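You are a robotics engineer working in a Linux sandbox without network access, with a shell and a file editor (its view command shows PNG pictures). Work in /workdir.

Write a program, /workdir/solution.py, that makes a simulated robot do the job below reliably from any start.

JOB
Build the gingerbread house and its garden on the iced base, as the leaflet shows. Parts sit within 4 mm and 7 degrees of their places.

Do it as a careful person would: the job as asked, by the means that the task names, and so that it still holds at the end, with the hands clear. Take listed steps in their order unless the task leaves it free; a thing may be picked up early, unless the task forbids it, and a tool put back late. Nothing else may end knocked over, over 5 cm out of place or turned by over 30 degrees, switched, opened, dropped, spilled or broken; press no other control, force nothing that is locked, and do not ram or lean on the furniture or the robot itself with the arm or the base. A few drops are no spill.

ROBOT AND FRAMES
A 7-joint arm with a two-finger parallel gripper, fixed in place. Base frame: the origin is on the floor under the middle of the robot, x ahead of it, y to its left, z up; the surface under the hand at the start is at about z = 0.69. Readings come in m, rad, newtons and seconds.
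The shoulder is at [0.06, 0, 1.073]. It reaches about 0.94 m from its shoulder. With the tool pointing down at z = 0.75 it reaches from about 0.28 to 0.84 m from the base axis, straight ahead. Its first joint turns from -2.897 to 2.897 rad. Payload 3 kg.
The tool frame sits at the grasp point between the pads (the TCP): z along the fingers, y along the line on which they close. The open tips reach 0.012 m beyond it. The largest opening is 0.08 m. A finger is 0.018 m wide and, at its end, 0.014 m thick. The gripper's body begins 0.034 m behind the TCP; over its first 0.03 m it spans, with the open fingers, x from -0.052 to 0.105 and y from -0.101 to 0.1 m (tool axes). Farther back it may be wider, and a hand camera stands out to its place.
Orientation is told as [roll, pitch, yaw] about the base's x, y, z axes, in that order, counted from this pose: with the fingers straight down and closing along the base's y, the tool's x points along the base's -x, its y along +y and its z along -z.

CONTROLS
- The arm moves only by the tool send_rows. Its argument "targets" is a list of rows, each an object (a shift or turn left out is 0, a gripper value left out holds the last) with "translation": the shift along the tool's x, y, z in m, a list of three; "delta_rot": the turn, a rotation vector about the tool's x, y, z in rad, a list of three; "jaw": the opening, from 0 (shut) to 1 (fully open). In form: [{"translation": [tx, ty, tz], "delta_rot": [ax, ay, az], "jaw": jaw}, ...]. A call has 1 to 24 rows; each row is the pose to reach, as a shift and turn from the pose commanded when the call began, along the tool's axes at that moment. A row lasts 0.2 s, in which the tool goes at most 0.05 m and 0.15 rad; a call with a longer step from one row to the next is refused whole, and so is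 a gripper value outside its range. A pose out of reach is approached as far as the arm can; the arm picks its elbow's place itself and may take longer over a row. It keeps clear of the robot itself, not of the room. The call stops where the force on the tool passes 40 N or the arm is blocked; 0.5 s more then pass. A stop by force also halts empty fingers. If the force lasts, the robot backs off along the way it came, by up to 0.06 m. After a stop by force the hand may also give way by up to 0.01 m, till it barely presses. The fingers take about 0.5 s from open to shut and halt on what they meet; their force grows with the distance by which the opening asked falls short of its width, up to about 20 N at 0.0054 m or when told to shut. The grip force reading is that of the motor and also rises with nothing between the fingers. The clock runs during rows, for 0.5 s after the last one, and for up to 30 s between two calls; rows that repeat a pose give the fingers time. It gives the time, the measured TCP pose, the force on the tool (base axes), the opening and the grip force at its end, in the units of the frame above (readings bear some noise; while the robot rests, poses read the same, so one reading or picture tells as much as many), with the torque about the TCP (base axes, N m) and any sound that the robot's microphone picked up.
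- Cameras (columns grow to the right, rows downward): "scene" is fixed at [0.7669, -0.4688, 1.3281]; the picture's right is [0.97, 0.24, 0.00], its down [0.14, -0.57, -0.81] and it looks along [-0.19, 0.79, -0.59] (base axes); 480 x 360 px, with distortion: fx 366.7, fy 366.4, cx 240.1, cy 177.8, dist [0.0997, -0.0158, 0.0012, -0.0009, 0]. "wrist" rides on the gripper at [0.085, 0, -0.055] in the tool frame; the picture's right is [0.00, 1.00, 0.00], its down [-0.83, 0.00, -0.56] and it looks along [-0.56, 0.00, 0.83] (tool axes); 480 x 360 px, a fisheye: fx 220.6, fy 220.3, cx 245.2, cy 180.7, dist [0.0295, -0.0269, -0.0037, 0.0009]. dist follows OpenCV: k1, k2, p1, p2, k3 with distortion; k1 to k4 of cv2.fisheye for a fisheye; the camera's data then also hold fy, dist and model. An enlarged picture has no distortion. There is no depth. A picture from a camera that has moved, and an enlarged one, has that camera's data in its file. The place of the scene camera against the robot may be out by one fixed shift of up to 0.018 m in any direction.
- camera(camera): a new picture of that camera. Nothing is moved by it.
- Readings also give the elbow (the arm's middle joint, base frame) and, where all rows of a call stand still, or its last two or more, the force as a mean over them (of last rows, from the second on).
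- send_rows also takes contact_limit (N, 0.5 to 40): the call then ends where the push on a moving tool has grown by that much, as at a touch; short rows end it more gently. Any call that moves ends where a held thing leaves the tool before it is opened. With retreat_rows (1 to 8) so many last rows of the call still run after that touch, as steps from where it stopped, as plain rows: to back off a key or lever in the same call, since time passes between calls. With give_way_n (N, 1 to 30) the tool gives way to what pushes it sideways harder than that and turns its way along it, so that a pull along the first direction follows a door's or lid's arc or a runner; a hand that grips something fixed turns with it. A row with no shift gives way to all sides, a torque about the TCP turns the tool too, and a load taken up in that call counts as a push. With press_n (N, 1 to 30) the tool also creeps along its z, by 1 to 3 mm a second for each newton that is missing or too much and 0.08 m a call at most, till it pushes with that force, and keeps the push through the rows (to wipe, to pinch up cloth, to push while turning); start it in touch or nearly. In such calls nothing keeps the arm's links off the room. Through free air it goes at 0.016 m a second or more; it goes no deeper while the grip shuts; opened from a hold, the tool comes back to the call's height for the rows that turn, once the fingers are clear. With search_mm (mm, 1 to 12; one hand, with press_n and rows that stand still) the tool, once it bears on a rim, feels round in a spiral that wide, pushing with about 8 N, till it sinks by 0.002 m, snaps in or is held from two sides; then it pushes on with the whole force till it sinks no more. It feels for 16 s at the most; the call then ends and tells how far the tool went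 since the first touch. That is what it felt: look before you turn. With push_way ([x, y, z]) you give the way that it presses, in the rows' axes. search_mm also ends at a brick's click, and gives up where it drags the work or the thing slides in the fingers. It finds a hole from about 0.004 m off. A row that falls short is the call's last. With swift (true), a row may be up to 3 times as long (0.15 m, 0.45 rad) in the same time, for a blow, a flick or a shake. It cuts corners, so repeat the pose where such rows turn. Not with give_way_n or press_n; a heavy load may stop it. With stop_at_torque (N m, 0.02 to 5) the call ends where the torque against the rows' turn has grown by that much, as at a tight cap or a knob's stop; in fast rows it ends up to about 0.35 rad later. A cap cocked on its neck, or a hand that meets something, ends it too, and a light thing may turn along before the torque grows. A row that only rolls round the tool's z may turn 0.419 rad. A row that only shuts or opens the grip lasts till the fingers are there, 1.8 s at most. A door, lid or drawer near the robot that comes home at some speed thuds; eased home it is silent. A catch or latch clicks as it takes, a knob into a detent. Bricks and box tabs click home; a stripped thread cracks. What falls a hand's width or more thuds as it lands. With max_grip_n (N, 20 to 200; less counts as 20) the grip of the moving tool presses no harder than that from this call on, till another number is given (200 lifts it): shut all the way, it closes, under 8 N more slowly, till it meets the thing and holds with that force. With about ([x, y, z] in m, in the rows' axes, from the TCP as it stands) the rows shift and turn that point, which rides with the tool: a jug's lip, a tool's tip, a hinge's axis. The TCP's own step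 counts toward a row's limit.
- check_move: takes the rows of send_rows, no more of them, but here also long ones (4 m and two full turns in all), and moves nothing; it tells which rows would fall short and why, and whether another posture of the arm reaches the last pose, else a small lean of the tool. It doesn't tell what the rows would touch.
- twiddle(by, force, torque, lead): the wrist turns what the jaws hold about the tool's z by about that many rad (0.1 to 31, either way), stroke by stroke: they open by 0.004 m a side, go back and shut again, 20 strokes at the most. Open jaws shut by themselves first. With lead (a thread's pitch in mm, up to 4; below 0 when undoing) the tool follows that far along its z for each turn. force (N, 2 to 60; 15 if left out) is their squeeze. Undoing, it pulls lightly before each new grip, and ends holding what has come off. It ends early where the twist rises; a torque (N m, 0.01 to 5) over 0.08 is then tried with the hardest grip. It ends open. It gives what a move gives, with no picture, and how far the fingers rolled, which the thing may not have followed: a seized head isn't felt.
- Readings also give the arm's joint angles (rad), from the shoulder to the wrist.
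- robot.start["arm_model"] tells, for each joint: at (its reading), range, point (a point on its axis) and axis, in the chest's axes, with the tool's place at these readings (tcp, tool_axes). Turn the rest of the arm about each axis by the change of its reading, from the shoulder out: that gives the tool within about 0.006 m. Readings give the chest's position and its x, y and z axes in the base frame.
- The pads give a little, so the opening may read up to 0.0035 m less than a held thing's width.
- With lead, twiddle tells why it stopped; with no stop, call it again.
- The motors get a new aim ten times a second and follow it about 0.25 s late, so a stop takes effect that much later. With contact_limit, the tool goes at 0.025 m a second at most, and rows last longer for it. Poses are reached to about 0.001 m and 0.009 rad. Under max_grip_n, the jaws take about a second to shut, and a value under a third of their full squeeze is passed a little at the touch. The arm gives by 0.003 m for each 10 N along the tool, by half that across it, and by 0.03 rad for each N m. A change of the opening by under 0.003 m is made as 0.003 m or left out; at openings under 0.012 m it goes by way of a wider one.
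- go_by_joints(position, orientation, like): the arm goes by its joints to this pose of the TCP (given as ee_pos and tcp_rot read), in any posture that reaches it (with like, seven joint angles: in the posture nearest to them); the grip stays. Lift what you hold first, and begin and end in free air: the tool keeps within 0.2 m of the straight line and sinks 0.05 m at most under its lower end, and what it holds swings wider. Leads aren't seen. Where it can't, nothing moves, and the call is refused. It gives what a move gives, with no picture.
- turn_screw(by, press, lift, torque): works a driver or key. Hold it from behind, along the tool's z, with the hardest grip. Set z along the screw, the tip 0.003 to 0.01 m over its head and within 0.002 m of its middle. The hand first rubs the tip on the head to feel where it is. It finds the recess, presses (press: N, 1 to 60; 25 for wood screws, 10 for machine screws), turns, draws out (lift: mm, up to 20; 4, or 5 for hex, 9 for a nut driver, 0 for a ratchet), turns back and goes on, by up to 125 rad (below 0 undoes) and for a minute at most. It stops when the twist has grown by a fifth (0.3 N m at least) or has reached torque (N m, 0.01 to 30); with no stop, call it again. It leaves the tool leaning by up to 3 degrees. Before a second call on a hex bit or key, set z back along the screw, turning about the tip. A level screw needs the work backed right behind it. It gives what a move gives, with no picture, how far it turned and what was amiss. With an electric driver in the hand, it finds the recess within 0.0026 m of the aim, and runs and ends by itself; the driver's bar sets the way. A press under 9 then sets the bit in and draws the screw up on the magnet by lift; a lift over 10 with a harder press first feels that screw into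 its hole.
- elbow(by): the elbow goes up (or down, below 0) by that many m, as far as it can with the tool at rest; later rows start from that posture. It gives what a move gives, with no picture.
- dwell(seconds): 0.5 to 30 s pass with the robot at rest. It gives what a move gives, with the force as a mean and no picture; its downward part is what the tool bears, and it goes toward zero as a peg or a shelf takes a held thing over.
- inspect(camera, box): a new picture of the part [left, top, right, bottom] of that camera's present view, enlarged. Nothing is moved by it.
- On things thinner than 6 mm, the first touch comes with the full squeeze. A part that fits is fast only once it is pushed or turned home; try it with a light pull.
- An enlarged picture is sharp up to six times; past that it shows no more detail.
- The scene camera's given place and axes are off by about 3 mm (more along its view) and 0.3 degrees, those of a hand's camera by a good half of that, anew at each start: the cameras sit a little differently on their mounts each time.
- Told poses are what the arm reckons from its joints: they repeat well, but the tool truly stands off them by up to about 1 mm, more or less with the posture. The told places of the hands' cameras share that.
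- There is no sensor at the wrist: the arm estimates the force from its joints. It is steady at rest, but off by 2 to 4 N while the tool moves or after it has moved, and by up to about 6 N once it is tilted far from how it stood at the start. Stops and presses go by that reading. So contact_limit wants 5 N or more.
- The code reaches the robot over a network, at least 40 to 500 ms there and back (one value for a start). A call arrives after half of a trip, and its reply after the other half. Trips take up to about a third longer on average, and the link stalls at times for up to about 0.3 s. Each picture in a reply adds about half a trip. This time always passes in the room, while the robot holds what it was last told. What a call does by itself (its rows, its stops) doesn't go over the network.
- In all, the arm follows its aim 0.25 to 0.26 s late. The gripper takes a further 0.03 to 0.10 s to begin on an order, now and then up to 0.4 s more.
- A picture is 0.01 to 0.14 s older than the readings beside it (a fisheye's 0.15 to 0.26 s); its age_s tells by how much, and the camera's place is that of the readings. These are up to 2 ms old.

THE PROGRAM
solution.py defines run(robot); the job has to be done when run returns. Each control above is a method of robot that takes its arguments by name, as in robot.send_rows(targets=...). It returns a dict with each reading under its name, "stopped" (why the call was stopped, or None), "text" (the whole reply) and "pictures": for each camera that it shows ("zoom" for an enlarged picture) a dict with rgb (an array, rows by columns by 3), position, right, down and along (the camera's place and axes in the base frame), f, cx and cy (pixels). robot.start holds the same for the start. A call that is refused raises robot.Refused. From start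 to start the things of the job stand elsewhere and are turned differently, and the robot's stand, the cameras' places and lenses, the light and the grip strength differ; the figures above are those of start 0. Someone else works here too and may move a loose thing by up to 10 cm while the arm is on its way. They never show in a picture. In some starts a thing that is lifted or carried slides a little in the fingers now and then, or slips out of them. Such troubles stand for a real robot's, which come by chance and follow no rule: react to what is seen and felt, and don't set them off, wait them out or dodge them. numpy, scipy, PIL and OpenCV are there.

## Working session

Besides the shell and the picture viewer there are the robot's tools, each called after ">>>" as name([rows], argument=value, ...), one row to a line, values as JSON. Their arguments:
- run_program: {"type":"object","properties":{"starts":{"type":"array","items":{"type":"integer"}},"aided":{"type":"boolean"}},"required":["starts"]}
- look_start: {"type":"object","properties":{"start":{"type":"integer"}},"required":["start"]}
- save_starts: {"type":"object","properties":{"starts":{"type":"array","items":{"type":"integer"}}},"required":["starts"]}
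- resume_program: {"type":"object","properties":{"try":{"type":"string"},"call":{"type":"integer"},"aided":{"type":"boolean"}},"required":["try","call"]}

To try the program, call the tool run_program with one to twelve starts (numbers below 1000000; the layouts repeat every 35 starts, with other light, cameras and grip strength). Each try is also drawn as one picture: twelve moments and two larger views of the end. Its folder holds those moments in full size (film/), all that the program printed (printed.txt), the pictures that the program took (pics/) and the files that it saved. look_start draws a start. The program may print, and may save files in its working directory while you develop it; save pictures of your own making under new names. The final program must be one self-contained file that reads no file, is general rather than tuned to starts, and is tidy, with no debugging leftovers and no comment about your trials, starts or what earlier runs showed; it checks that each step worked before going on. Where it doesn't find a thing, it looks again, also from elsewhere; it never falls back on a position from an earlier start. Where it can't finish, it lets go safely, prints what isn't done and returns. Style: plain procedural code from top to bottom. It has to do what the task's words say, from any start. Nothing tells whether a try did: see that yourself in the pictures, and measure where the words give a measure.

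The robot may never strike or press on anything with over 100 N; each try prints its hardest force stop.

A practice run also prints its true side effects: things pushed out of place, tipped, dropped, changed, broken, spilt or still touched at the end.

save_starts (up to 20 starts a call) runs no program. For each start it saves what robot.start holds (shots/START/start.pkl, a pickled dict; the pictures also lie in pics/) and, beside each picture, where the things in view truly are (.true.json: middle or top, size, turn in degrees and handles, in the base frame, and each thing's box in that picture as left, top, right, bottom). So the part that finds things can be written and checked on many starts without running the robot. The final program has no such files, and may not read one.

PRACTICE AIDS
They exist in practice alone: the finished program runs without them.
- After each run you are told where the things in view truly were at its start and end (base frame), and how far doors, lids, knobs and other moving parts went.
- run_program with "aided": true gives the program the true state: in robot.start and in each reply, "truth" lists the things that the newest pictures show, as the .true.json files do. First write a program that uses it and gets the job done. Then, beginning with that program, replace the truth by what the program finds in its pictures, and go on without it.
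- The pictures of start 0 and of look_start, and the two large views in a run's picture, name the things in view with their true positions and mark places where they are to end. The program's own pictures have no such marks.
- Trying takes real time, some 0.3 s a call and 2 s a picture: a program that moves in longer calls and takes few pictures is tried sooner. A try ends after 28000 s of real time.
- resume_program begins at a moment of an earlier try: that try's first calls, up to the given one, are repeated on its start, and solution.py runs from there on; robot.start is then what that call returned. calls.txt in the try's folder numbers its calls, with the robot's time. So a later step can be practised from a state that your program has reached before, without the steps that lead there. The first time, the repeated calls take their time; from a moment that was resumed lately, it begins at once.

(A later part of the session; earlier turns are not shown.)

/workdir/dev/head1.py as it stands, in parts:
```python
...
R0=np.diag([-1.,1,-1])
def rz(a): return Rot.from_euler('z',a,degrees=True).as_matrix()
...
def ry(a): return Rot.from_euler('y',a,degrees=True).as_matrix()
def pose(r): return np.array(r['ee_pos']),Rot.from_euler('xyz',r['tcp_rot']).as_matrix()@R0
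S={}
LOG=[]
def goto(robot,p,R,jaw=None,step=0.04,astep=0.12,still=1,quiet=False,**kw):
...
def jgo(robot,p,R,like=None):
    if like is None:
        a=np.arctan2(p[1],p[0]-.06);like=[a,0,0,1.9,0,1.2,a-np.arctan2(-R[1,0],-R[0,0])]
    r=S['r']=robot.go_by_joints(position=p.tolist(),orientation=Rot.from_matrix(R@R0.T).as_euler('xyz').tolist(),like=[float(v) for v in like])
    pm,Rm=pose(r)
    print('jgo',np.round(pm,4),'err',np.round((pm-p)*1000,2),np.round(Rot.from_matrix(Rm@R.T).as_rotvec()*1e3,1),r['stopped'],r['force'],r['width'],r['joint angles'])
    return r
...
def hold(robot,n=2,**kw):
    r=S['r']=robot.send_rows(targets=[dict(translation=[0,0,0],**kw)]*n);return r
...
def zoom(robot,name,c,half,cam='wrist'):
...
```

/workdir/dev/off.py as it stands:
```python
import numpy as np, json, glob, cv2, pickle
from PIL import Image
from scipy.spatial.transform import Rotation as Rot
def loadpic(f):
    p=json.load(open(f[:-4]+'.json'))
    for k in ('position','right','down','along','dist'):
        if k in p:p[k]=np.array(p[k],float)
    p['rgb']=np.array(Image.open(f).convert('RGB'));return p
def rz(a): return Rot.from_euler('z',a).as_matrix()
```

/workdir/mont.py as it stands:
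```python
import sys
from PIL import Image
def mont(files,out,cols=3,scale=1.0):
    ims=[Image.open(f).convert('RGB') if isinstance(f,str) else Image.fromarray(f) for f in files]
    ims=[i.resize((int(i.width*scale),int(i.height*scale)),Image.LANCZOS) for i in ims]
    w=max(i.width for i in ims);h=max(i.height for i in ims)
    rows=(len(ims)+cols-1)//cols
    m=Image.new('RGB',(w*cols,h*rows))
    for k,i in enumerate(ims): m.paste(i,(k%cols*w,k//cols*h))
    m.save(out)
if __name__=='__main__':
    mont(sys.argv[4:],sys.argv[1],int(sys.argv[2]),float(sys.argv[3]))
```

View /workdir/pics/a.png

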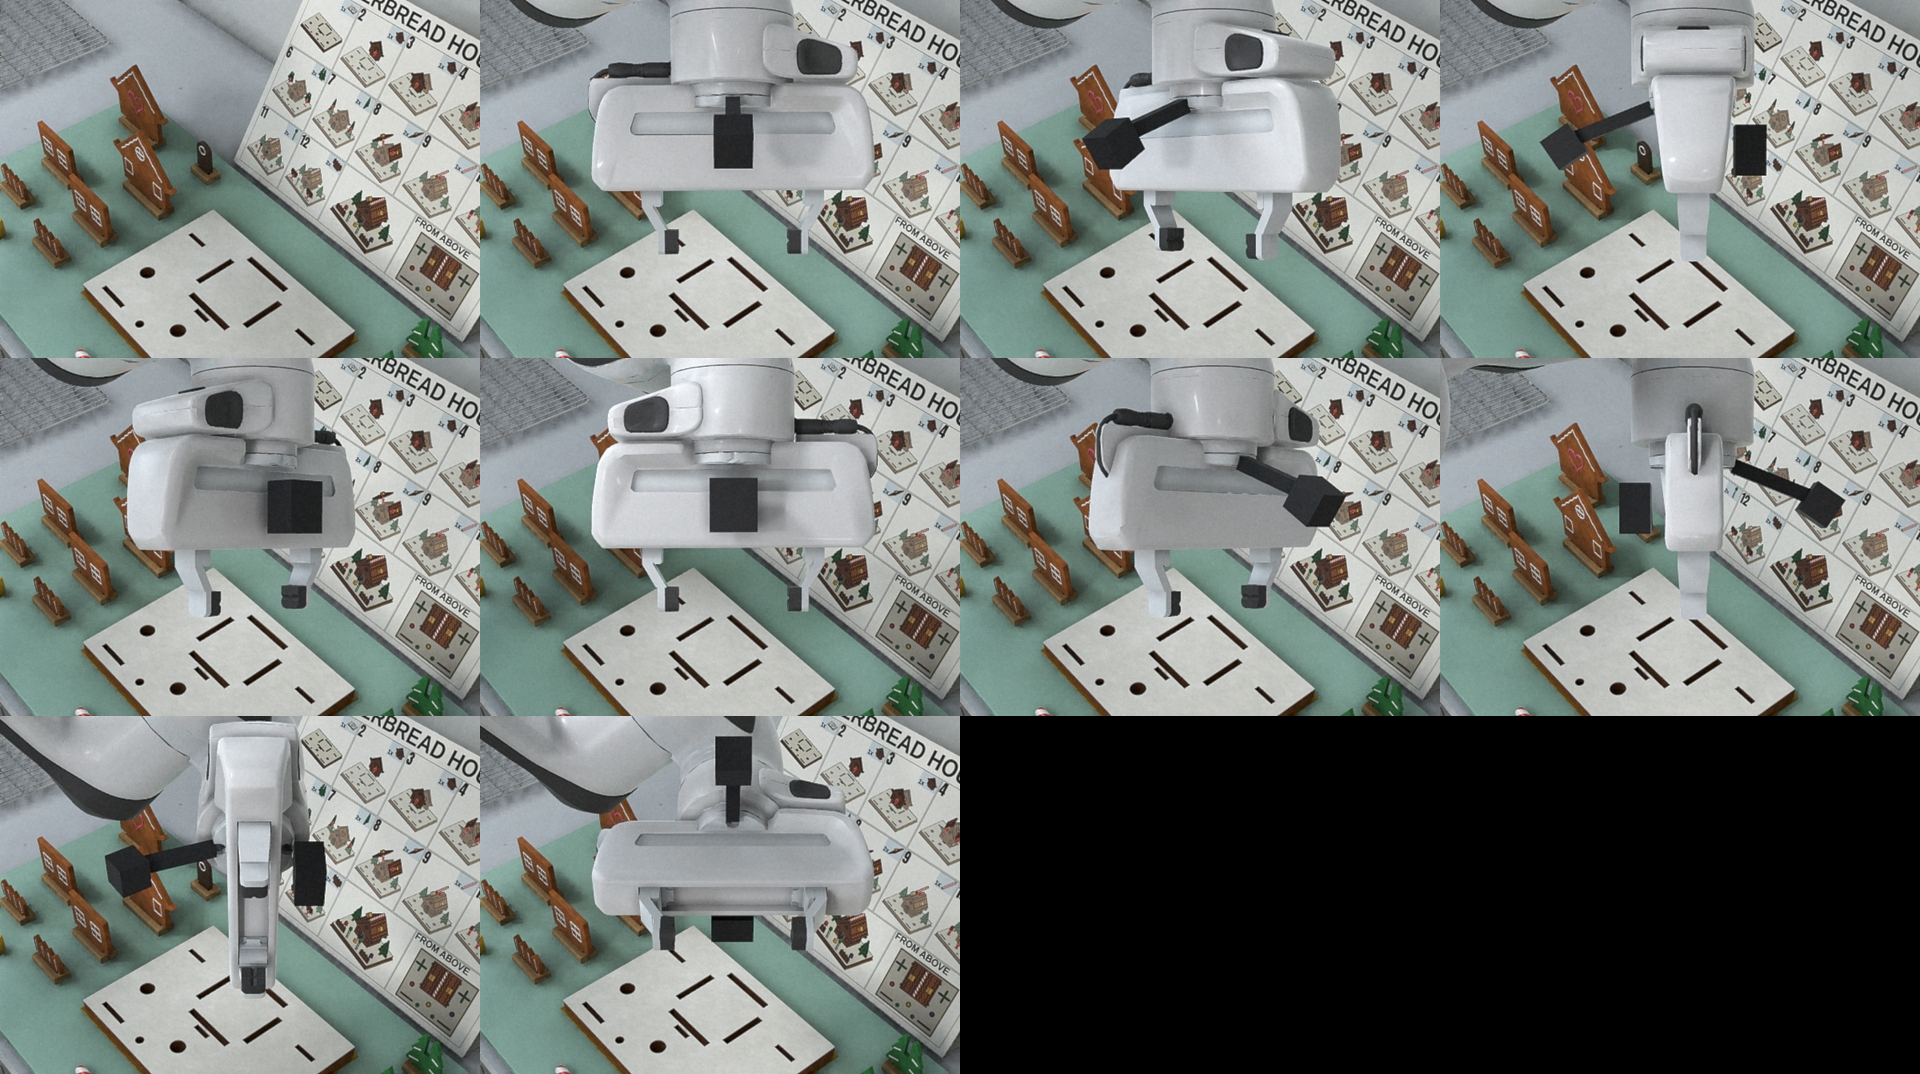

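```bash
cd /workdir/dev; cat > m3.py <<'E'
from off import *
L=pickle.load(open('../runs/007_start18/log.pkl','rb'))
out=[]
for name,p,(t,R),q,w in L:
    if name not in('hand0','hand-90'):continue
    s=4
    a,z=np.meshgrid(np.arange(-120,120,1/s),np.arange(-170,30,1/s))
    X=np.stack([0*a,a,z],-1) if name=='hand0' else np.stack([a,0*a,z],-1)
    C=(t+X/1e3@R.T-p['position'])@np.array([p['right'],p['down'],p['along']]).T
    uv=(C[...,:2]/C[...,2:]*p['f']+[p['cx'],p['cy']]).astype(np.float32)
    im=cv2.remap(p['rgb'],uv[...,0],uv[...,1],cv2.INTER_CUBIC).copy()
    for k in range(-120,120,20):
        cv2.line(im,((k+120)*s,0),((k+120)*s,800),(255,0,0),1);cv2.putText(im,str(k),((k+120)*s+2,790),0,.5,(0,0,255),1)
    for k in range(-160,30,20):
        cv2.line(im,(0,(k+170)*s),(960,(k+170)*s),(255,0,0),1);cv2.putText(im,str(k),(2,(k+170)*s-2),0,.5,(0,0,255),1)
    out.append(im)
Image.fromarray(np.hstack(out)).save('../pics/a.png')
E
python3 m3.py
```

```text
(no output)
```

View /workdir/pics/a.png

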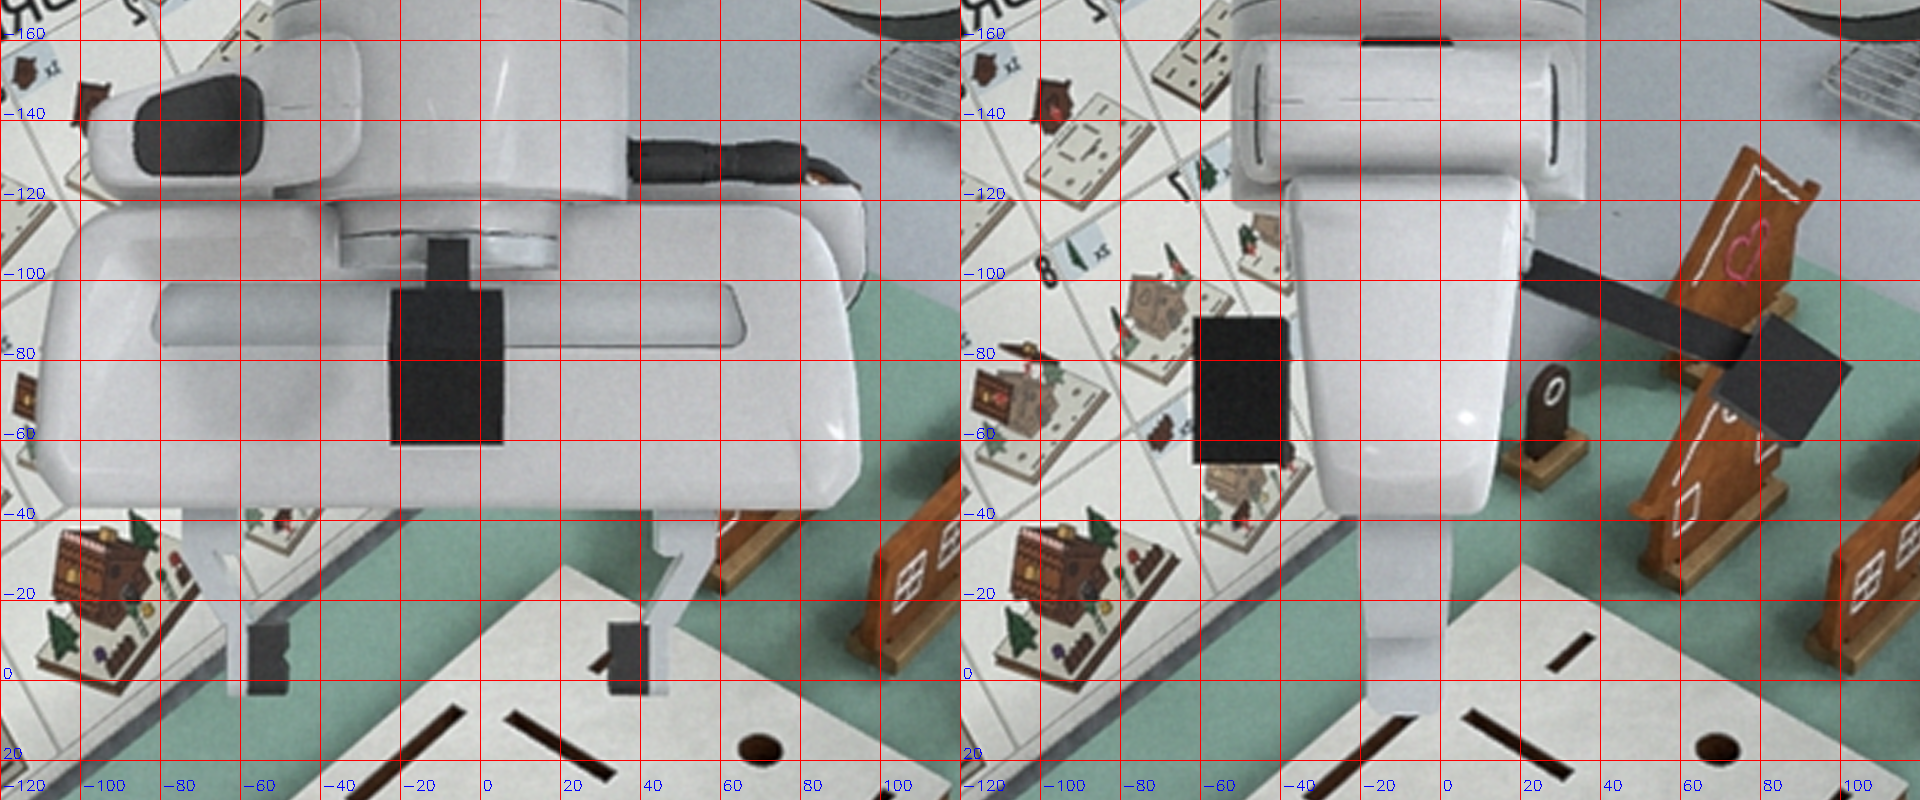

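```bash
cd /workdir; cat dev/head1.py > solution.py; cat >> solution.py <<'E'
def run(robot):
    S['r']=robot.start
    sc=robot.start['pictures']['scene']
    C=sc['position']+sc['along']*0.58-sc['down']*0.06
    v=C-sc['position'];az=np.degrees(np.arctan2(v[1],v[0]));el=np.degrees(np.arcsin(-v[2]/np.linalg.norm(v)))
    g=[t for t in robot.start['truth'] if t['name']=='heart gable'][0]
    K=rz(g['yaw']);O=np.array([*g['centre'][:2],0.702])
    up=np.array([0,0,1.])
    for name,x,y,h,grip,yaw,half,opening in [('hg',0,0,119,22,0,.075,.4),('wall',120,-160,68,6,0,.05,.4),('door',130,15,58,6,0,.045,.4),('fence',120,-225,43,8,0,.04,.4),('tf',535,10,67,6,0,.045,.4),('tt',535,-55,74,14,0,.05,.4),('post',710,-55,70,5,90,.045,.45),('gum',445,-285,29,6,90,.03,.5),('roof',540,-170,24,3,90,.07,.5),('ridge',335,-285,14,-9,0,.07,.45)]:
        P=O+K@np.array([x,y,h-grip])/1e3
        R=K@rz(yaw)@R0
        print(name)
        jgo(robot,np.r_[P[:2],.93],R)
        goto(robot,P+up*.04,R,jaw=opening,quiet=True)
        goto(robot,P,R,step=.01)
        hold(robot,5,jaw=0);print(S['r']['width'],S['r']['grasp_force'])
        Pg,Rg=pose(S['r'])
        LOG.append((name+'_grasp',None,(Pg,Rg),None,S['r']['width']))
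        goto(robot,P+up*.03,R,step=.005)
        zoom(robot,name+'_w',P+up*(.03-h/2000),half)
        goto(robot,np.r_[P[:2],.96],R,quiet=True)
        for yw in ((-90,0) if name not in('roof',) else (-90,0)):
            Rs=rz(az)@ry(el)@rz(yw)@R0
            jgo(robot,C-Rs[:,2]*(h/2-grip)/1e3,Rs)
            hold(robot)
            zoom(robot,f'{name}{yw}',C,half,'scene')
        jgo(robot,np.r_[P[:2],.96],R)
        goto(robot,P+up*.02,R,quiet=True)
        goto(robot,Pg+up*.016,Rg,step=.004)
        r=goto(robot,Pg,Rg,step=.003,contact_limit=10)
        hold(robot,4,jaw=opening)
        goto(robot,np.r_[P[:2],.93],R,quiet=True)
E
```

```text
(no output)
```

>>> run_program(starts=[18], aided=true)

```text
start 18: the program crashed; ended at 314 s after 185 calls; force stops 0; side effects: gh front broken; gh roof0 broken; picture: runs/008_start18/film.png
truly, at the start (base frame, m): heart gable middle [0.332, 0.579, 0.762], turned -45.0 degrees; window gable middle [0.363, 0.441, 0.762], turned -45.0 degrees; house wall middle [0.236, 0.484, 0.736], turned -45.0 degrees; fence piece middle [0.187, 0.434, 0.724], turned -45.0 degrees; tree foot middle [0.717, 0.208, 0.736], turned -45.0 degrees; house wall middle [0.303, 0.381, 0.736], turned -45.0 degrees; fence piece middle [0.257, 0.335, 0.724], turned -45.0 degrees; tree foot middle [0.781, 0.144, 0.736], turned -45.0 degrees; chocolate door middle [0.434, 0.498, 0.731], turned -45.0 degrees; tree top middle [0.671, 0.162, 0.739], turned -45.0 degrees; candy post middle [0.841, 0.084, 0.737], turned -45.0 degrees; roof panel middle [0.593, 0.077, 0.714], turned -45.0 degrees; tree top middle [0.735, 0.098, 0.739], turned -45.0 degrees; candy post middle [0.795, 0.038, 0.737], turned -45.0 degrees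; roof panel middle [0.675, -0.004, 0.714], turned -45.0 degrees; red gumdrop middle [0.445, 0.063, 0.716], turned -45.0 degrees
truly, at the end (base frame, m): heart gable middle [0.331, 0.579, 0.762], turned -44.0 degrees; window gable middle [0.363, 0.442, 0.757], turned -45.0 degrees; house wall middle [0.236, 0.484, 0.736], turned -45.0 degrees; fence piece middle [0.187, 0.434, 0.724], turned -45.0 degrees; tree foot middle [0.717, 0.209, 0.736], turned -45.0 degrees; house wall middle [0.314, 0.345, 0.716], turned -70.0 degrees; fence piece middle [0.257, 0.335, 0.724], turned -45.0 degrees; tree foot middle [0.781, 0.144, 0.736], turned -45.0 degrees; chocolate door middle [0.479, 0.177, 0.723], turned -6.0 degrees; tree top middle [0.671, 0.161, 0.739], turned -45.0 degrees; candy post middle [0.841, 0.084, 0.737], turned -45.0 degrees; roof panel middle [0.594, 0.076, 0.714], turned -45.0 degrees; tree top middle [0.735, 0.098, 0.739], turned -45.0 degrees; candy post middle [0.795, 0.038, 0.737], turned -45.0 degrees; roof panel middle [0.675, -0.004, 0.714], turned -45.0 degrees; red gumdrop middle [0.446, 0.062, 0.716], turned -45.0 degrees
.0151 25.9 [0.164, 0.578, -0.017, 2.211, 0.035, 0.353, -0.67]
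jgo [0.5339 0.0685 1.1161] err [-0.    0.25  0.42] [-0.1  2.   3.8] None [-1.1, -1.7, 0.4] 0.0151 [-0.237, -0.161, 0.604, 2.169, -0.618, 1.367, 0.468]
jgo [0.5338 0.0682 1.1156] err [-0.1  -0.05 -0.08] [ 0.3 -2.2 -5. ] None [-1.9, -1.1, 0.0] 0.0151 [-0.101, -0.147, 0.476, 2.168, -0.639, 1.379, -1.079]
jgo [0.5939 0.0768 0.9601] err [ 0.27 -0.15  0.1 ] [2.1 0.7 1.6] None [-0.6, -0.7, -0.1] 0.0151 [0.106, 0.119, 0.037, 2.227, -0.003, 0.796, -0.642]
goto [0.5933 0.0767 0.7393] err [-0.1  0.   0.1] [-4.2 -1.4  0. ] None [-1.0, -0.3, -0.8] 0.0151 25.7 [0.157, 0.614, -0.012, 2.201, -0.01, 0.326, -0.63]
goto [0.5937 0.0768 0.7232] err [0.3 0.1 0. ] [-1.4 -1.4  0. ] None [-0.5, -0.2, 0.5] 0.0151 25.6 [0.154, 0.658, -0.009, 2.183, -0.01, 0.3, -0.632]
ridge
jgo [0.3668 0.1401 0.9302] err [-0.56 -0.49  0.2 ] [ 0.7 -3.5  0.4] None [-0.9, -1.2, -0.6] 0.04 [-0.232, -0.511, 0.768, 2.876, 0.541, 0.719, 0.831]
goto [0.3674 0.1413 0.7246] err [ 0.04  0.71 -0.4 ] [-3.5  3.5  0.4] None [-0.1, -1.6, 0.1] 0.0361 0.1 [0.314, 0.468, -0.098, 2.705, -1.028, -0.049, 2.04]
0.0 19.9
goto [0.3673 0.1402 0.7542] err [-0.06 -0.39 -0.8 ] [-2.8 -2.8  0.4] None [0.0, -0.9, -0.2] 0.0 20.1 [0.213, 0.337, 0.026, 2.791, -0.805, 0.017, 1.827]
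jgo [0.5336 0.0724 1.1212] err [ 0.11 -0.47  0.27] [ 2.9  2.3 -1.2] None [-1.1, -0.7, 0.4] 0.0 [-0.25, -0.161, 0.623, 2.154, -0.609, 1.382, 0.468]
jgo [0.5337 0.0729 1.1212] err [0.21 0.03 0.27] [ 0.2 -1.5  1.3] None [-1.2, -0.2, 0.2] 0.0 [-0.136, -0.15, 0.518, 2.154, -0.628, 1.391, -1.089]
Traceback (most recent call last):
  File "solution.py", line 78, in run
    jgo(robot,np.r_[P[:2],.96],R)
    ~~~^^^^^^^^^^^^^^^^^^^^^^^^^^
  File "solution.py", line 27, in jgo
    r=S['r']=robot.go_by_joints(position=p.tolist(),orientation=Rot.from_matrix(R@R0.T).as_euler('xyz').tolist(),like=[float(v) for v in like])
             ~~~~~~~~~~~~~~~~~~^^^^^^^^^^^^^^^^^^^^^^^^^^^^^^^^^^^^^^^^^^^^^^^^^^^^^^^^^^^^^^^^^^^^^^^^^^^^^^^^^^^^^^^^^^^^^^^^^^^^^^^^^^^^^^^^
Refused: it found no way there; nothing moved
```

```bash
cd /workdir; d=$(ls -d runs/* | tail -1); echo $d; grep -v jgo $d/printed.txt | sed 's/\[[^[]*\]$//' | cut -c1-150 | head -50; python3 mont.py pics/a.png 6 0.66 $d/pics/*zoom.png
```

```text
runs/008_start18
hg
goto [0.3323 0.5791 0.7994] err [0.3 0.1 0.4] [ 2.8  2.8 -1.6] None [-0.3, -1.2, 0.4] 0.0322 0.1 
0.007 26.3
goto [0.3318 0.5794 0.8289] err [-0.2  0.4 -0.1] [-7.8  2.1 -2.6] None [-0.5, -0.6, 0.1] 0.007 26.9 
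goto [0.3319 0.579  0.8151] err [-0.3  0.  -0.2] [-2.1 -2.1 -6. ] None [0.4, -0.4, -0.4] 0.007 26.1 
goto [0.3316 0.5791 0.7994] err [-0.6  0.1  0.1] [-2.1 -2.1  3. ] None [-1.5, -0.6, -0.1] 0.007 25.9 
wall
goto [0.3069 0.3857 0.7761] err [ 3.18  4.69 12.1 ] [ 53.  -43.1   0.2] None [-0.5, -0.5, 24.2] 0.0319 0.1 
0.0067 25.7
goto [0.303  0.3806 0.7861] err [-0.72 -0.41 -7.9 ] [-28.3  21.2   3.3] None [0.6, 1.5, 7.8] 0.0059 25.7 
goto [0.3052 0.3858 0.7916] err [-1.   0.9 -0.3] [-4.2  1.4  5. ] None [0.1, -1.3, 0.1] 0.0 19.9 
goto [0.3072 0.3857 0.7778] err [1.  0.8 1.9] [ 4.2 -7.1 -0. ] None [0.2, -0.7, 5.7] 0.0 20.0 
door
goto [0.4358 0.4999 0.7692] err [ 1.27  2.22 15.2 ] [-34.8  51.5   5.8] None [1.1, -0.6, 27.5] 0.0319 0.0 
0.0045 25.8
goto [0.4332 0.4966 0.7771] err [-1.33 -1.08 -6.9 ] [ 14.9 -19.1   3.4] None [0.3, -0.5, 15.0] 0.0045 26.0 
goto [0.4351 0.4989 0.7825] err [-0.3 -0.3 -2.2] [  9.9 -12.7  -1.1] None [-0.5, -0.7, -0.6] 0.0 20.3 
goto [0.4353 0.5    0.7704] err [-0.1  0.8  1.7] [-7.8 12.  -0.9] None [-0.9, -0.3, 3.4] 0.0 20.8 
fence
goto [0.2577 0.3348 0.737 ] err [-0.05 -0.25  0.  ] [ 0.7 -0.7  1.4] None [-1.0, -0.6, 1.2] 0.0319 0.1 
0.0053 26.1
goto [0.2576 0.3348 0.767 ] err [-0.15 -0.25  0.  ] [ 0.7 -0.7  1.4] None [-1.0, -0.9, -1.1] 0.0053 26.3 
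goto [0.2584 0.3347 0.7534] err [ 0.7 -0.1  0.3] [ 4.2 -4.2 -1. ] None [-0.2, -0.4, 0.2] 0.0053 25.6 
goto [0.2574 0.3352 0.7373] err [-0.3  0.4  0.2] [-2.1 -3.5  0. ] None [-1.3, -0.2, 0.5] 0.0053 26.1 
tf
goto [0.7172 0.2082 0.7638] err [-0.17  0.43  0.8 ] [ 0.7 -0.7  1.4] None [0.3, -0.9, 0.3] 0.0325 0.0 
0.005 26.2
goto [0.7177 0.2079 0.7925] err [ 0.33  0.13 -0.5 ] [ 1.4 -1.4 -3.6] None [0.4, -0.9, 0.3] 0.005 26.3 
goto [0.7172 0.2078 0.7802] err [ 0.  -0.3  0.3] [-7.8  0.7 -0. ] None [-0.2, -1.0, 0.9] 0.005 26.1 
goto [0.7171 0.2087 0.7642] err [-0.1  0.6  0.3] [0.7 0.7 0. ] None [0.1, -1.4, -0.3] 0.005 26.0 
tt
goto [0.6715 0.1618 0.7624] err [ 0.09 -0.01  0.4 ] [-7.8  2.1 -5.6] None [0.1, -0.6, 0.5] 0.0322 0.0 
0.005 26.2
goto [0.6707 0.1621 0.7919] err [-0.71  0.29 -0.1 ] [0.7 3.5 3.4] None [-0.5, -0.5, -0.2] 0.005 26.4 
goto [0.6724 0.162  0.7789] err [0.8 0.3 0.6] [-2.8  1.4 -5. ] None [-0.3, 0.3, 1.0] 0.005 25.6 
goto [0.6719 0.1617 0.7623] err [0.3 0.  0. ] [-2.8  4.2  4. ] None [-0.5, -0.7, 1.9] 0.005 25.8 
post
goto [0.795  0.0379 0.767 ] err [-0.15 -0.16  0.  ] [ 4.2  1.4 -1.4] None [-1.6, -1.1, -0.2] 0.0361 0.1 
0.014 25.7
goto [0.7948 0.0378 0.7963] err [-0.35 -0.26 -0.7 ] [ 4.2  1.4 -1.4] None [-0.3, -0.9, 0.8] 0.014 26.2 
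goto [0.7948 0.0377 0.7837] err [-0.2 -0.2  0.6] [3.5 0.7 3. ] None [-0.1, -1.6, 0.0] 0.014 25.7 
goto [0.7951 0.0378 0.7671] err [ 0.1 -0.1  0. ] [ 3.5  0.7 -6. ] None [-0.1, -1.3, 1.5] 0.014 26.3 
gum
goto [0.4453 0.0627 0.7249] err [ 0.16 -0.11 -0.1 ] [-2.8  1.4  1.6] None [0.1, -0.5, 0.3] 0.0398 0.1 
0.0151 25.9
goto [0.4448 0.0624 0.7546] err [-0.34 -0.41 -0.4 ] [ 1.4  1.4 -0.4] None [0.4, -1.0, -0.4] 0.0151 26.2 
goto [0.4456 0.0624 0.7418] err [ 0.2 -0.2  0.9] [-2.8 -1.4 -1. ] None [-1.5, 0.4, 0.5] 0.0148 26.5 
goto [0.4454 0.063  0.7248] err [ 0.   0.4 -0.1] [-2.1 -2.1 -1. ] None [-0.5, -0.6, 2.4] 0.0148 26.2 
roof
goto [0.5934 0.0767 0.7231] err [-0.23 -0.25  0.1 ] [-5.7  1.4  1.6] None [-1.1, -0.4, 0.3] 0.0398 0.2 
```

View /workdir/pics/a.png

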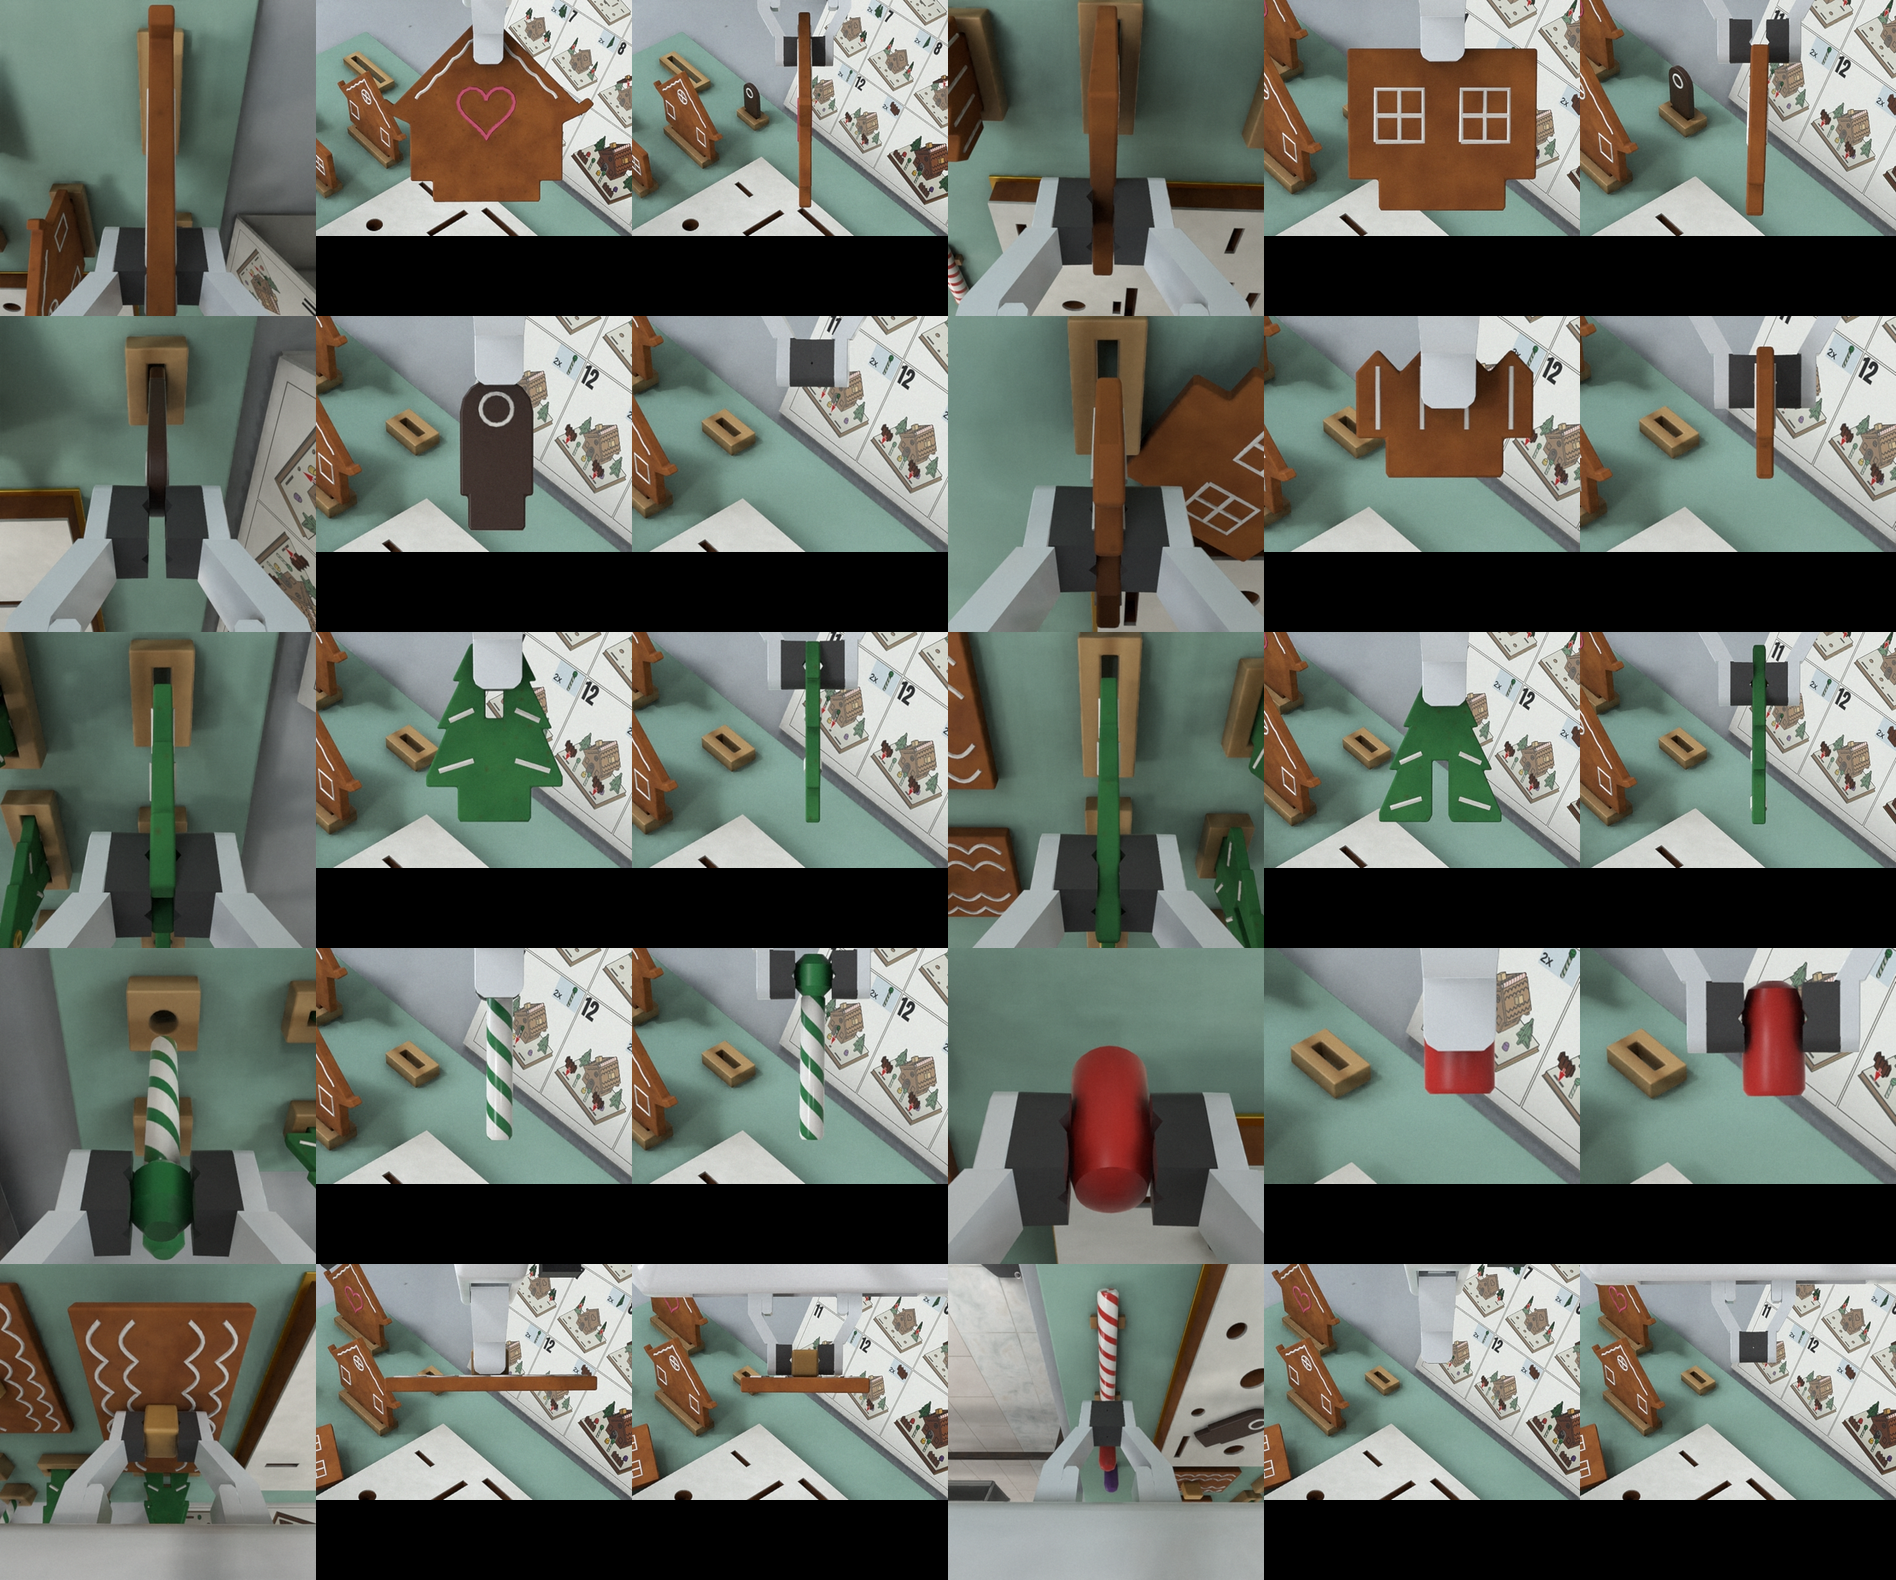

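```bash
cd /workdir/dev; cat > m4.py <<'E'
from off import *
L={l[0]:l for l in pickle.load(open('../runs/008_start18/log.pkl','rb'))}
out=[]
for name,th,half,W,H in [('hg-90',8,75,136,119),('wall-90',8,50,80,68),('door-90',6,50,28,58),('fence-90',6,50,60,43),('tf-90',6,50,52,67),('tt-90',6,50,52,74),('post0',0,50,16,70),('gum0',0,30,18,29),('roof0',0,50,80,24)]:
    _,p,(t,R),q,w=L[name]
    s=320/half
    zc={'hg-90':32,'wall-90':36,'door-90':34,'fence-90':10,'tf-90':24,'tt-90':20,'post0':24,'gum0':4,'roof0':4}[name]
    a,z=np.meshgrid((np.arange(640)-320)/s,(np.arange(640)-320)/s+zc)
    sh=np.array([-7.5,-6.5])
    sg=np.sign((p['position']-t)@R[:,1])
    X=np.stack([a+sh[0],0*a+sg*th/2,z+sh[1]],-1) if name[-2:]=='90' else np.stack([0*a,a+sh[0],z+sh[1]],-1)
    C=(t+X/1e3@R.T-p['position'])@np.array([p['right'],p['down'],p['along']]).T
    uv=(C[...,:2]/C[...,2:]*p['f']+[p['cx'],p['cy']]).astype(np.float32)
    im=cv2.remap(p['rgb'],uv[...,0],uv[...,1],cv2.INTER_CUBIC).copy()
    f=im.astype(float)
    if name[0]=='t': m=(f[...,1]>1.35*f[...,0])&(f[...,1]>1.35*f[...,2])
    elif name[:4]=='door': m=f.max(2)<95
    else: m=(f[...,0]>1.3*f[...,1])&(f[...,0]>1.8*f[...,2])
    m=cv2.morphologyEx(m.astype(np.uint8),cv2.MORPH_OPEN,np.ones((3,3)))
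    if name[-2:]=='90':
        cs,_=cv2.findContours(m,cv2.RETR_EXTERNAL,cv2.CHAIN_APPROX_NONE);c=max(cs,key=cv2.contourArea)
        ap=cv2.approxPolyDP(c,.55*s,True)[:,0]
        pts=(ap-320)/s;pts[:,1]=pts[:,1].max()-pts[:,1];bot=pts[pts[:,1]<8];pts[:,0]-=(bot[:,0].max()+bot[:,0].min())/2
        print(name,' '.join('(%.1f,%.1f)'%tuple(v) for v in pts))
    for k in range(-70,71,10):
        u=int(320+k*s);cv2.line(im,(u,0),(u,640),(0,0,255),1);cv2.line(im,(0,u),(640,u),(0,0,255),1)
    out.append(im)
Image.fromarray(np.vstack([np.hstack(out[i*3:i*3+3]) for i in range(3)])).resize((1536,1536),Image.LANCZOS).save('../pics/a.png')
E
python3 m4.py
```

```text
hg-90 (74.3,82.0) (73.1,81.6) (68.2,71.2) (66.6,69.6) (64.9,64.5) (58.1,60.9) (9.4,109.2) (9.1,102.4) (12.0,100.8) (17.3,93.3) (23.2,89.1) (28.8,81.8) (34.0,78.0) (38.4,72.0) (44.3,67.7) (45.5,65.9) (45.0,64.5) (43.6,64.0) (41.0,67.3) (36.8,69.8) (31.2,77.3) (24.6,82.3) (20.4,88.4) (16.9,90.2) (9.6,99.1) (8.9,98.4) (8.4,89.1) (4.7,85.8) (-6.3,85.8) (-8.0,86.5) (-10.5,89.5) (-10.8,94.7) (-11.5,95.6) (-15.0,91.4) (-20.6,87.4) (-26.2,80.4) (-30.7,77.6) (-36.6,70.1) (-40.3,68.0) (-43.6,64.5) (-45.0,65.6) (-44.1,68.0) (-38.2,72.2) (-30.9,80.9) (-27.4,82.7) (-22.3,89.5) (-16.2,93.8) (-10.8,101.5) (-11.0,106.4) (-11.7,106.4) (-56.5,62.6) (-58.4,61.6) (-63.8,64.9) (-66.6,62.6) (-66.8,61.2) (-62.3,56.7) (-49.2,50.6) (-47.8,49.2) (-47.8,14.3) (-34.7,13.6) (-33.8,12.2) (-34.0,1.9) (-33.0,0.5) (31.9,0.0) (33.0,0.5) (33.5,2.8) (41.5,10.3) (41.0,11.2) (39.4,10.8) (34.0,6.3) (33.5,11.7) (34.2,12.9) (46.9,13.4) (47.6,14.1) (47.8,46.4) (49.2,49.7) (57.4,53.7) (58.8,53.4) (54.1,43.8) (50.6,41.0) (51.8,39.4) (56.0,37.7) (55.8,33.3) (54.4,29.3) (56.5,26.0) (59.1,26.0) (60.7,28.1) (62.3,28.1) (74.1,38.4) (74.3,60.7) (72.2,61.9) (72.2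,63.8) (74.3,69.8) (61.6,46.2) (60.5,46.9) (74.3,72.7)
wall-90 (-39.5,67.2) (-40.1,24.2) (-39.5,13.9) (-38.2,13.1) (-28.2,13.1) (-27.1,12.5) (-26.6,1.2) (-25.7,0.0) (25.9,0.0) (26.6,1.1) (27.0,12.3) (27.9,13.1) (39.5,13.6) (40.1,40.0) (39.8,66.4) (39.1,67.5) (9.6,67.5) (8.0,63.8) (5.5,62.2) (-6.2,62.3) (-9.1,64.8) (-10.2,67.5)
door-90 (7.0,56.1) (4.8,55.0) (-7.7,55.5) (-9.9,53.9) (-12.9,49.2) (-13.7,45.5) (-13.8,14.1) (-10.9,12.2) (-10.9,1.2) (-9.9,0.0) (9.9,0.0) (10.9,1.2) (10.9,11.9) (13.8,13.9) (14.1,44.8) (12.9,50.0) (10.1,54.1)
fence-90 (-29.7,35.2) (-30.2,14.1) (-29.4,13.0) (-20.9,13.4) (-20.0,12.8) (-19.8,1.9) (-18.9,0.2) (18.8,0.0) (19.8,1.2) (20.3,12.5) (30.2,13.1) (30.0,35.0) (23.1,42.3) (22.0,42.2) (15.5,35.5) (8.4,41.6) (8.4,15.9) (6.7,16.2) (6.7,24.1) (4.5,23.0) (-6.4,22.8) (-6.4,16.2) (-8.4,16.2) (-8.4,23.9) (-10.8,27.5) (-10.8,38.9) (-14.8,35.5) (-21.7,42.2) (-22.8,42.3)
tf-90 (9.1,66.6) (8.4,54.1) (7.2,51.6) (3.8,49.7) (3.6,39.5) (-2.3,38.9) (-3.4,39.7) (-3.6,49.7) (-7.5,50.2) (-10.0,52.3) (-10.8,54.4) (-11.1,62.2) (-15.3,53.9) (-13.4,53.3) (-13.1,52.2) (-21.4,35.9) (-18.3,34.4) (-25.6,17.7) (-25.8,13.9) (-14.1,12.8) (-13.9,2.8) (-13.0,0.0) (13.0,0.0) (13.9,1.2) (14.1,12.5) (15.2,13.3) (25.5,13.3) (26.1,14.2) (24.7,21.2) (18.4,34.1) (18.8,35.2) (21.4,35.3) (21.6,35.9) (13.4,52.8) (15.5,54.1)
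tt-90 (8.1,55.9) (6.9,50.3) (4.1,48.4) (-7.3,48.4) (-10.8,50.8) (-15.5,40.9) (-13.4,38.8) (-21.4,22.7) (-18.9,22.0) (-18.3,20.6) (-25.8,4.1) (-25.6,0.2) (-5.6,0.0) (-4.5,0.8) (-3.6,2.7) (-3.6,25.2) (-2.3,26.1) (2.5,26.1) (3.6,25.0) (3.6,3.0) (5.3,0.2) (25.8,0.5) (25.8,4.2) (18.3,20.9) (18.8,22.0) (21.4,22.2) (13.1,39.2) (15.3,40.8)
```

View /workdir/pics/a.png

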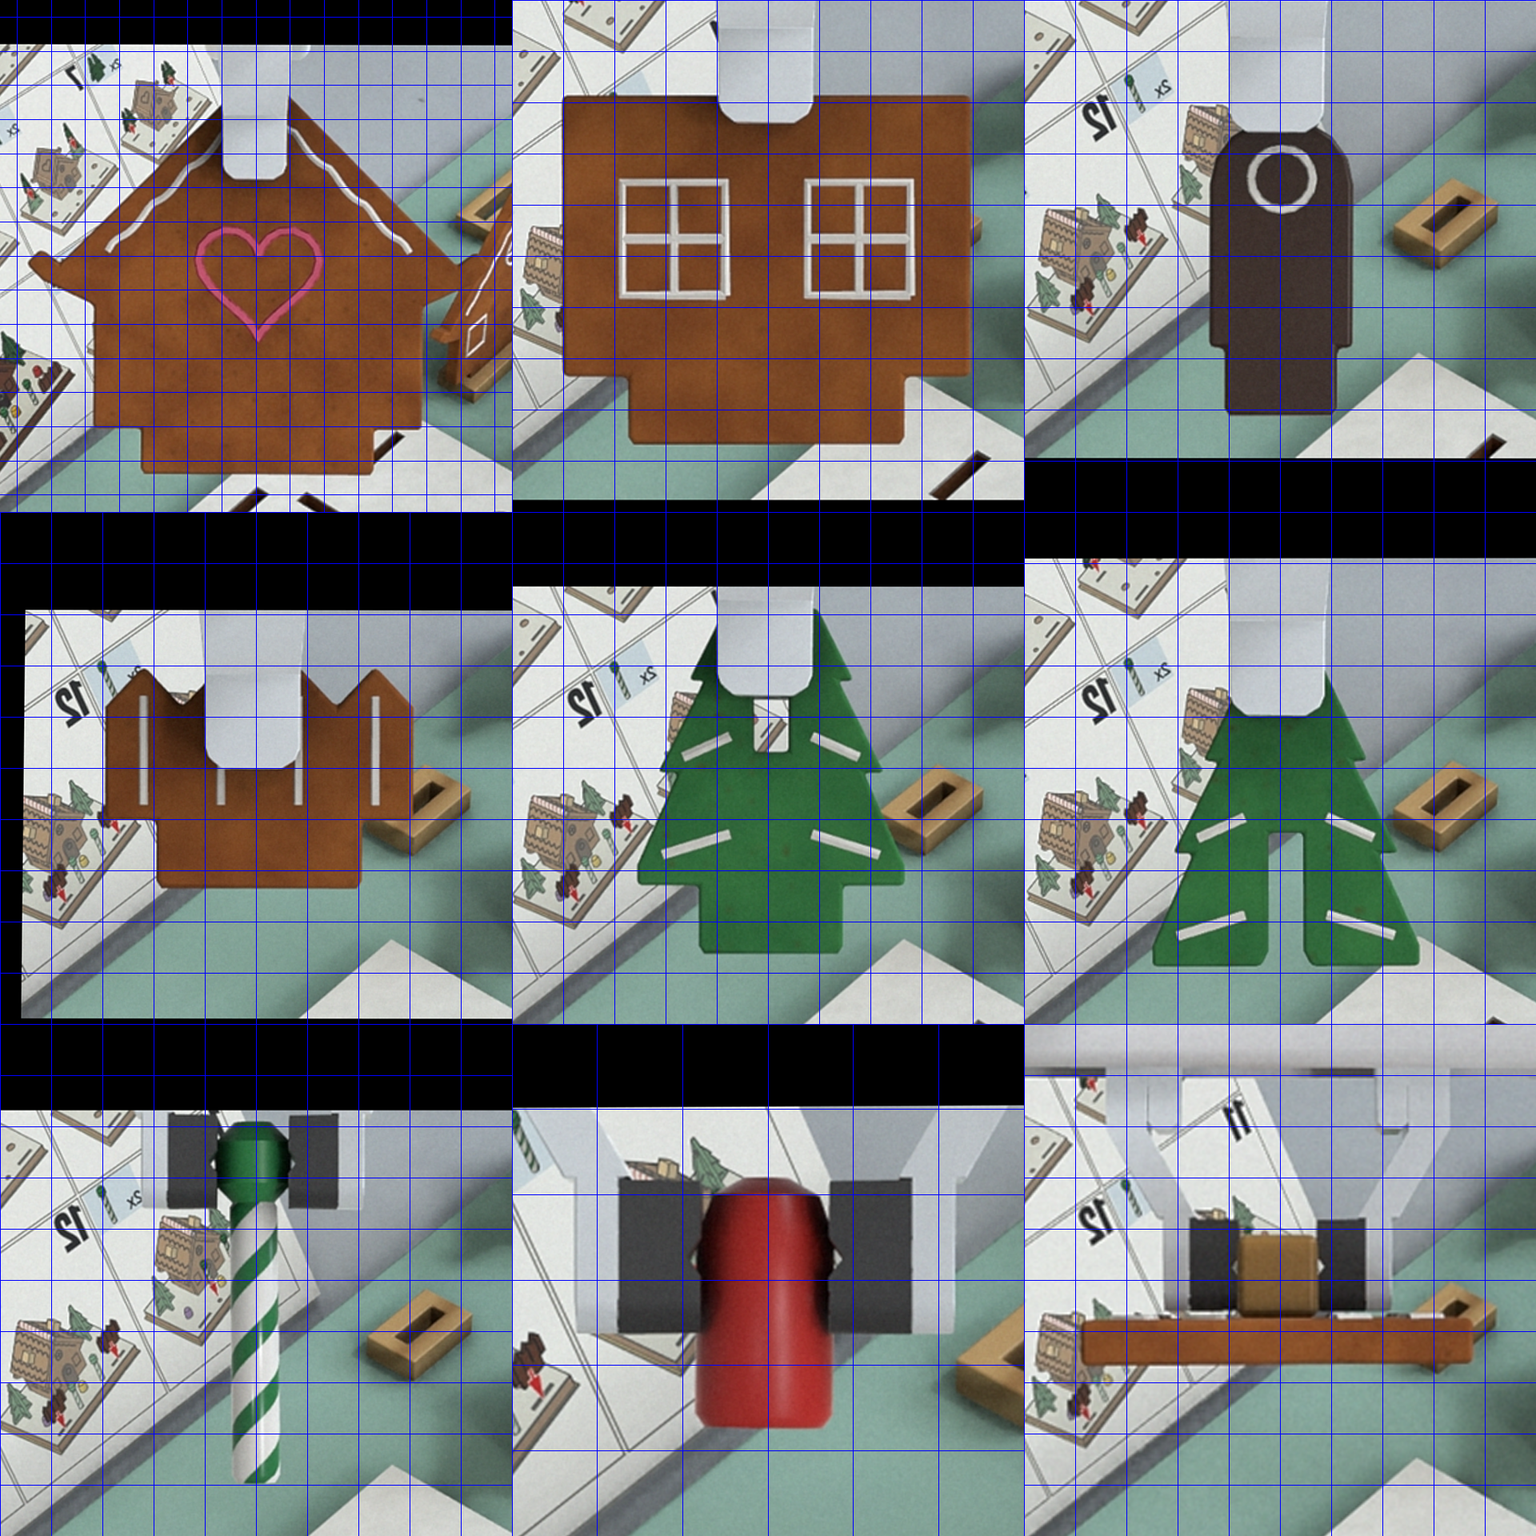

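```bash
cd /workdir/dev; cat > m5.py <<'E'
from off import *
fs=sorted(glob.glob('../runs/006_start19/pics/*zoom.png'))
x=np.load('x19.npy');d=x[6:13]
def cam(p,d):
    A=np.array([p['right'],p['down'],p['along']]).T
    U,_,Vt=np.linalg.svd(A);A=U@Vt
    return p['position']+A@d[:3]/1e3,A@Rot.from_rotvec(d[3:6]/1e3).as_matrix()
def proj(p,X):
    o,A=cam(p,d);C=(X-o)@A
    return C[...,:2]/C[...,2:]*p['f']+[p['cx'],p['cy']]
K=rz(np.radians(-45));O=np.array([0.19,0.721,0.7015])
out=[]
for i,c,plane,half in [(34,(540,-170,8),'z',70),(33,(540,-170,8),'z',70),(28,(335,-285,11),'z',70),(27,(335,-285,11),'z',70),(12,(0,-4,60),'y',70),(15,(120,-79,60),'y',70)]:
    p=loadpic(fs[i]);s=320/half
    a,b=np.meshgrid((np.arange(640)-320)/s,-(np.arange(640)-320)/s)
    X=np.stack([a,b,0*a] if plane=='z' else [a,0*a,b],-1)+c
    uv=proj(p,O+X/1e3@K.T).astype(np.float32)
    im=cv2.remap(p['rgb'],uv[...,0],uv[...,1],cv2.INTER_CUBIC).copy()
    for k in range(-70,71,10):
        u=int(320+k*s);cv2.line(im,(u,0),(u,640),(0,0,255),1);cv2.line(im,(0,u),(640,u),(0,0,255),1)
    out.append(im)
Image.fromarray(np.vstack([np.hstack(out[i*3:i*3+3]) for i in range(2)])).save('../pics/a.png')
E
python3 m5.py
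```

```text
(no output)
```

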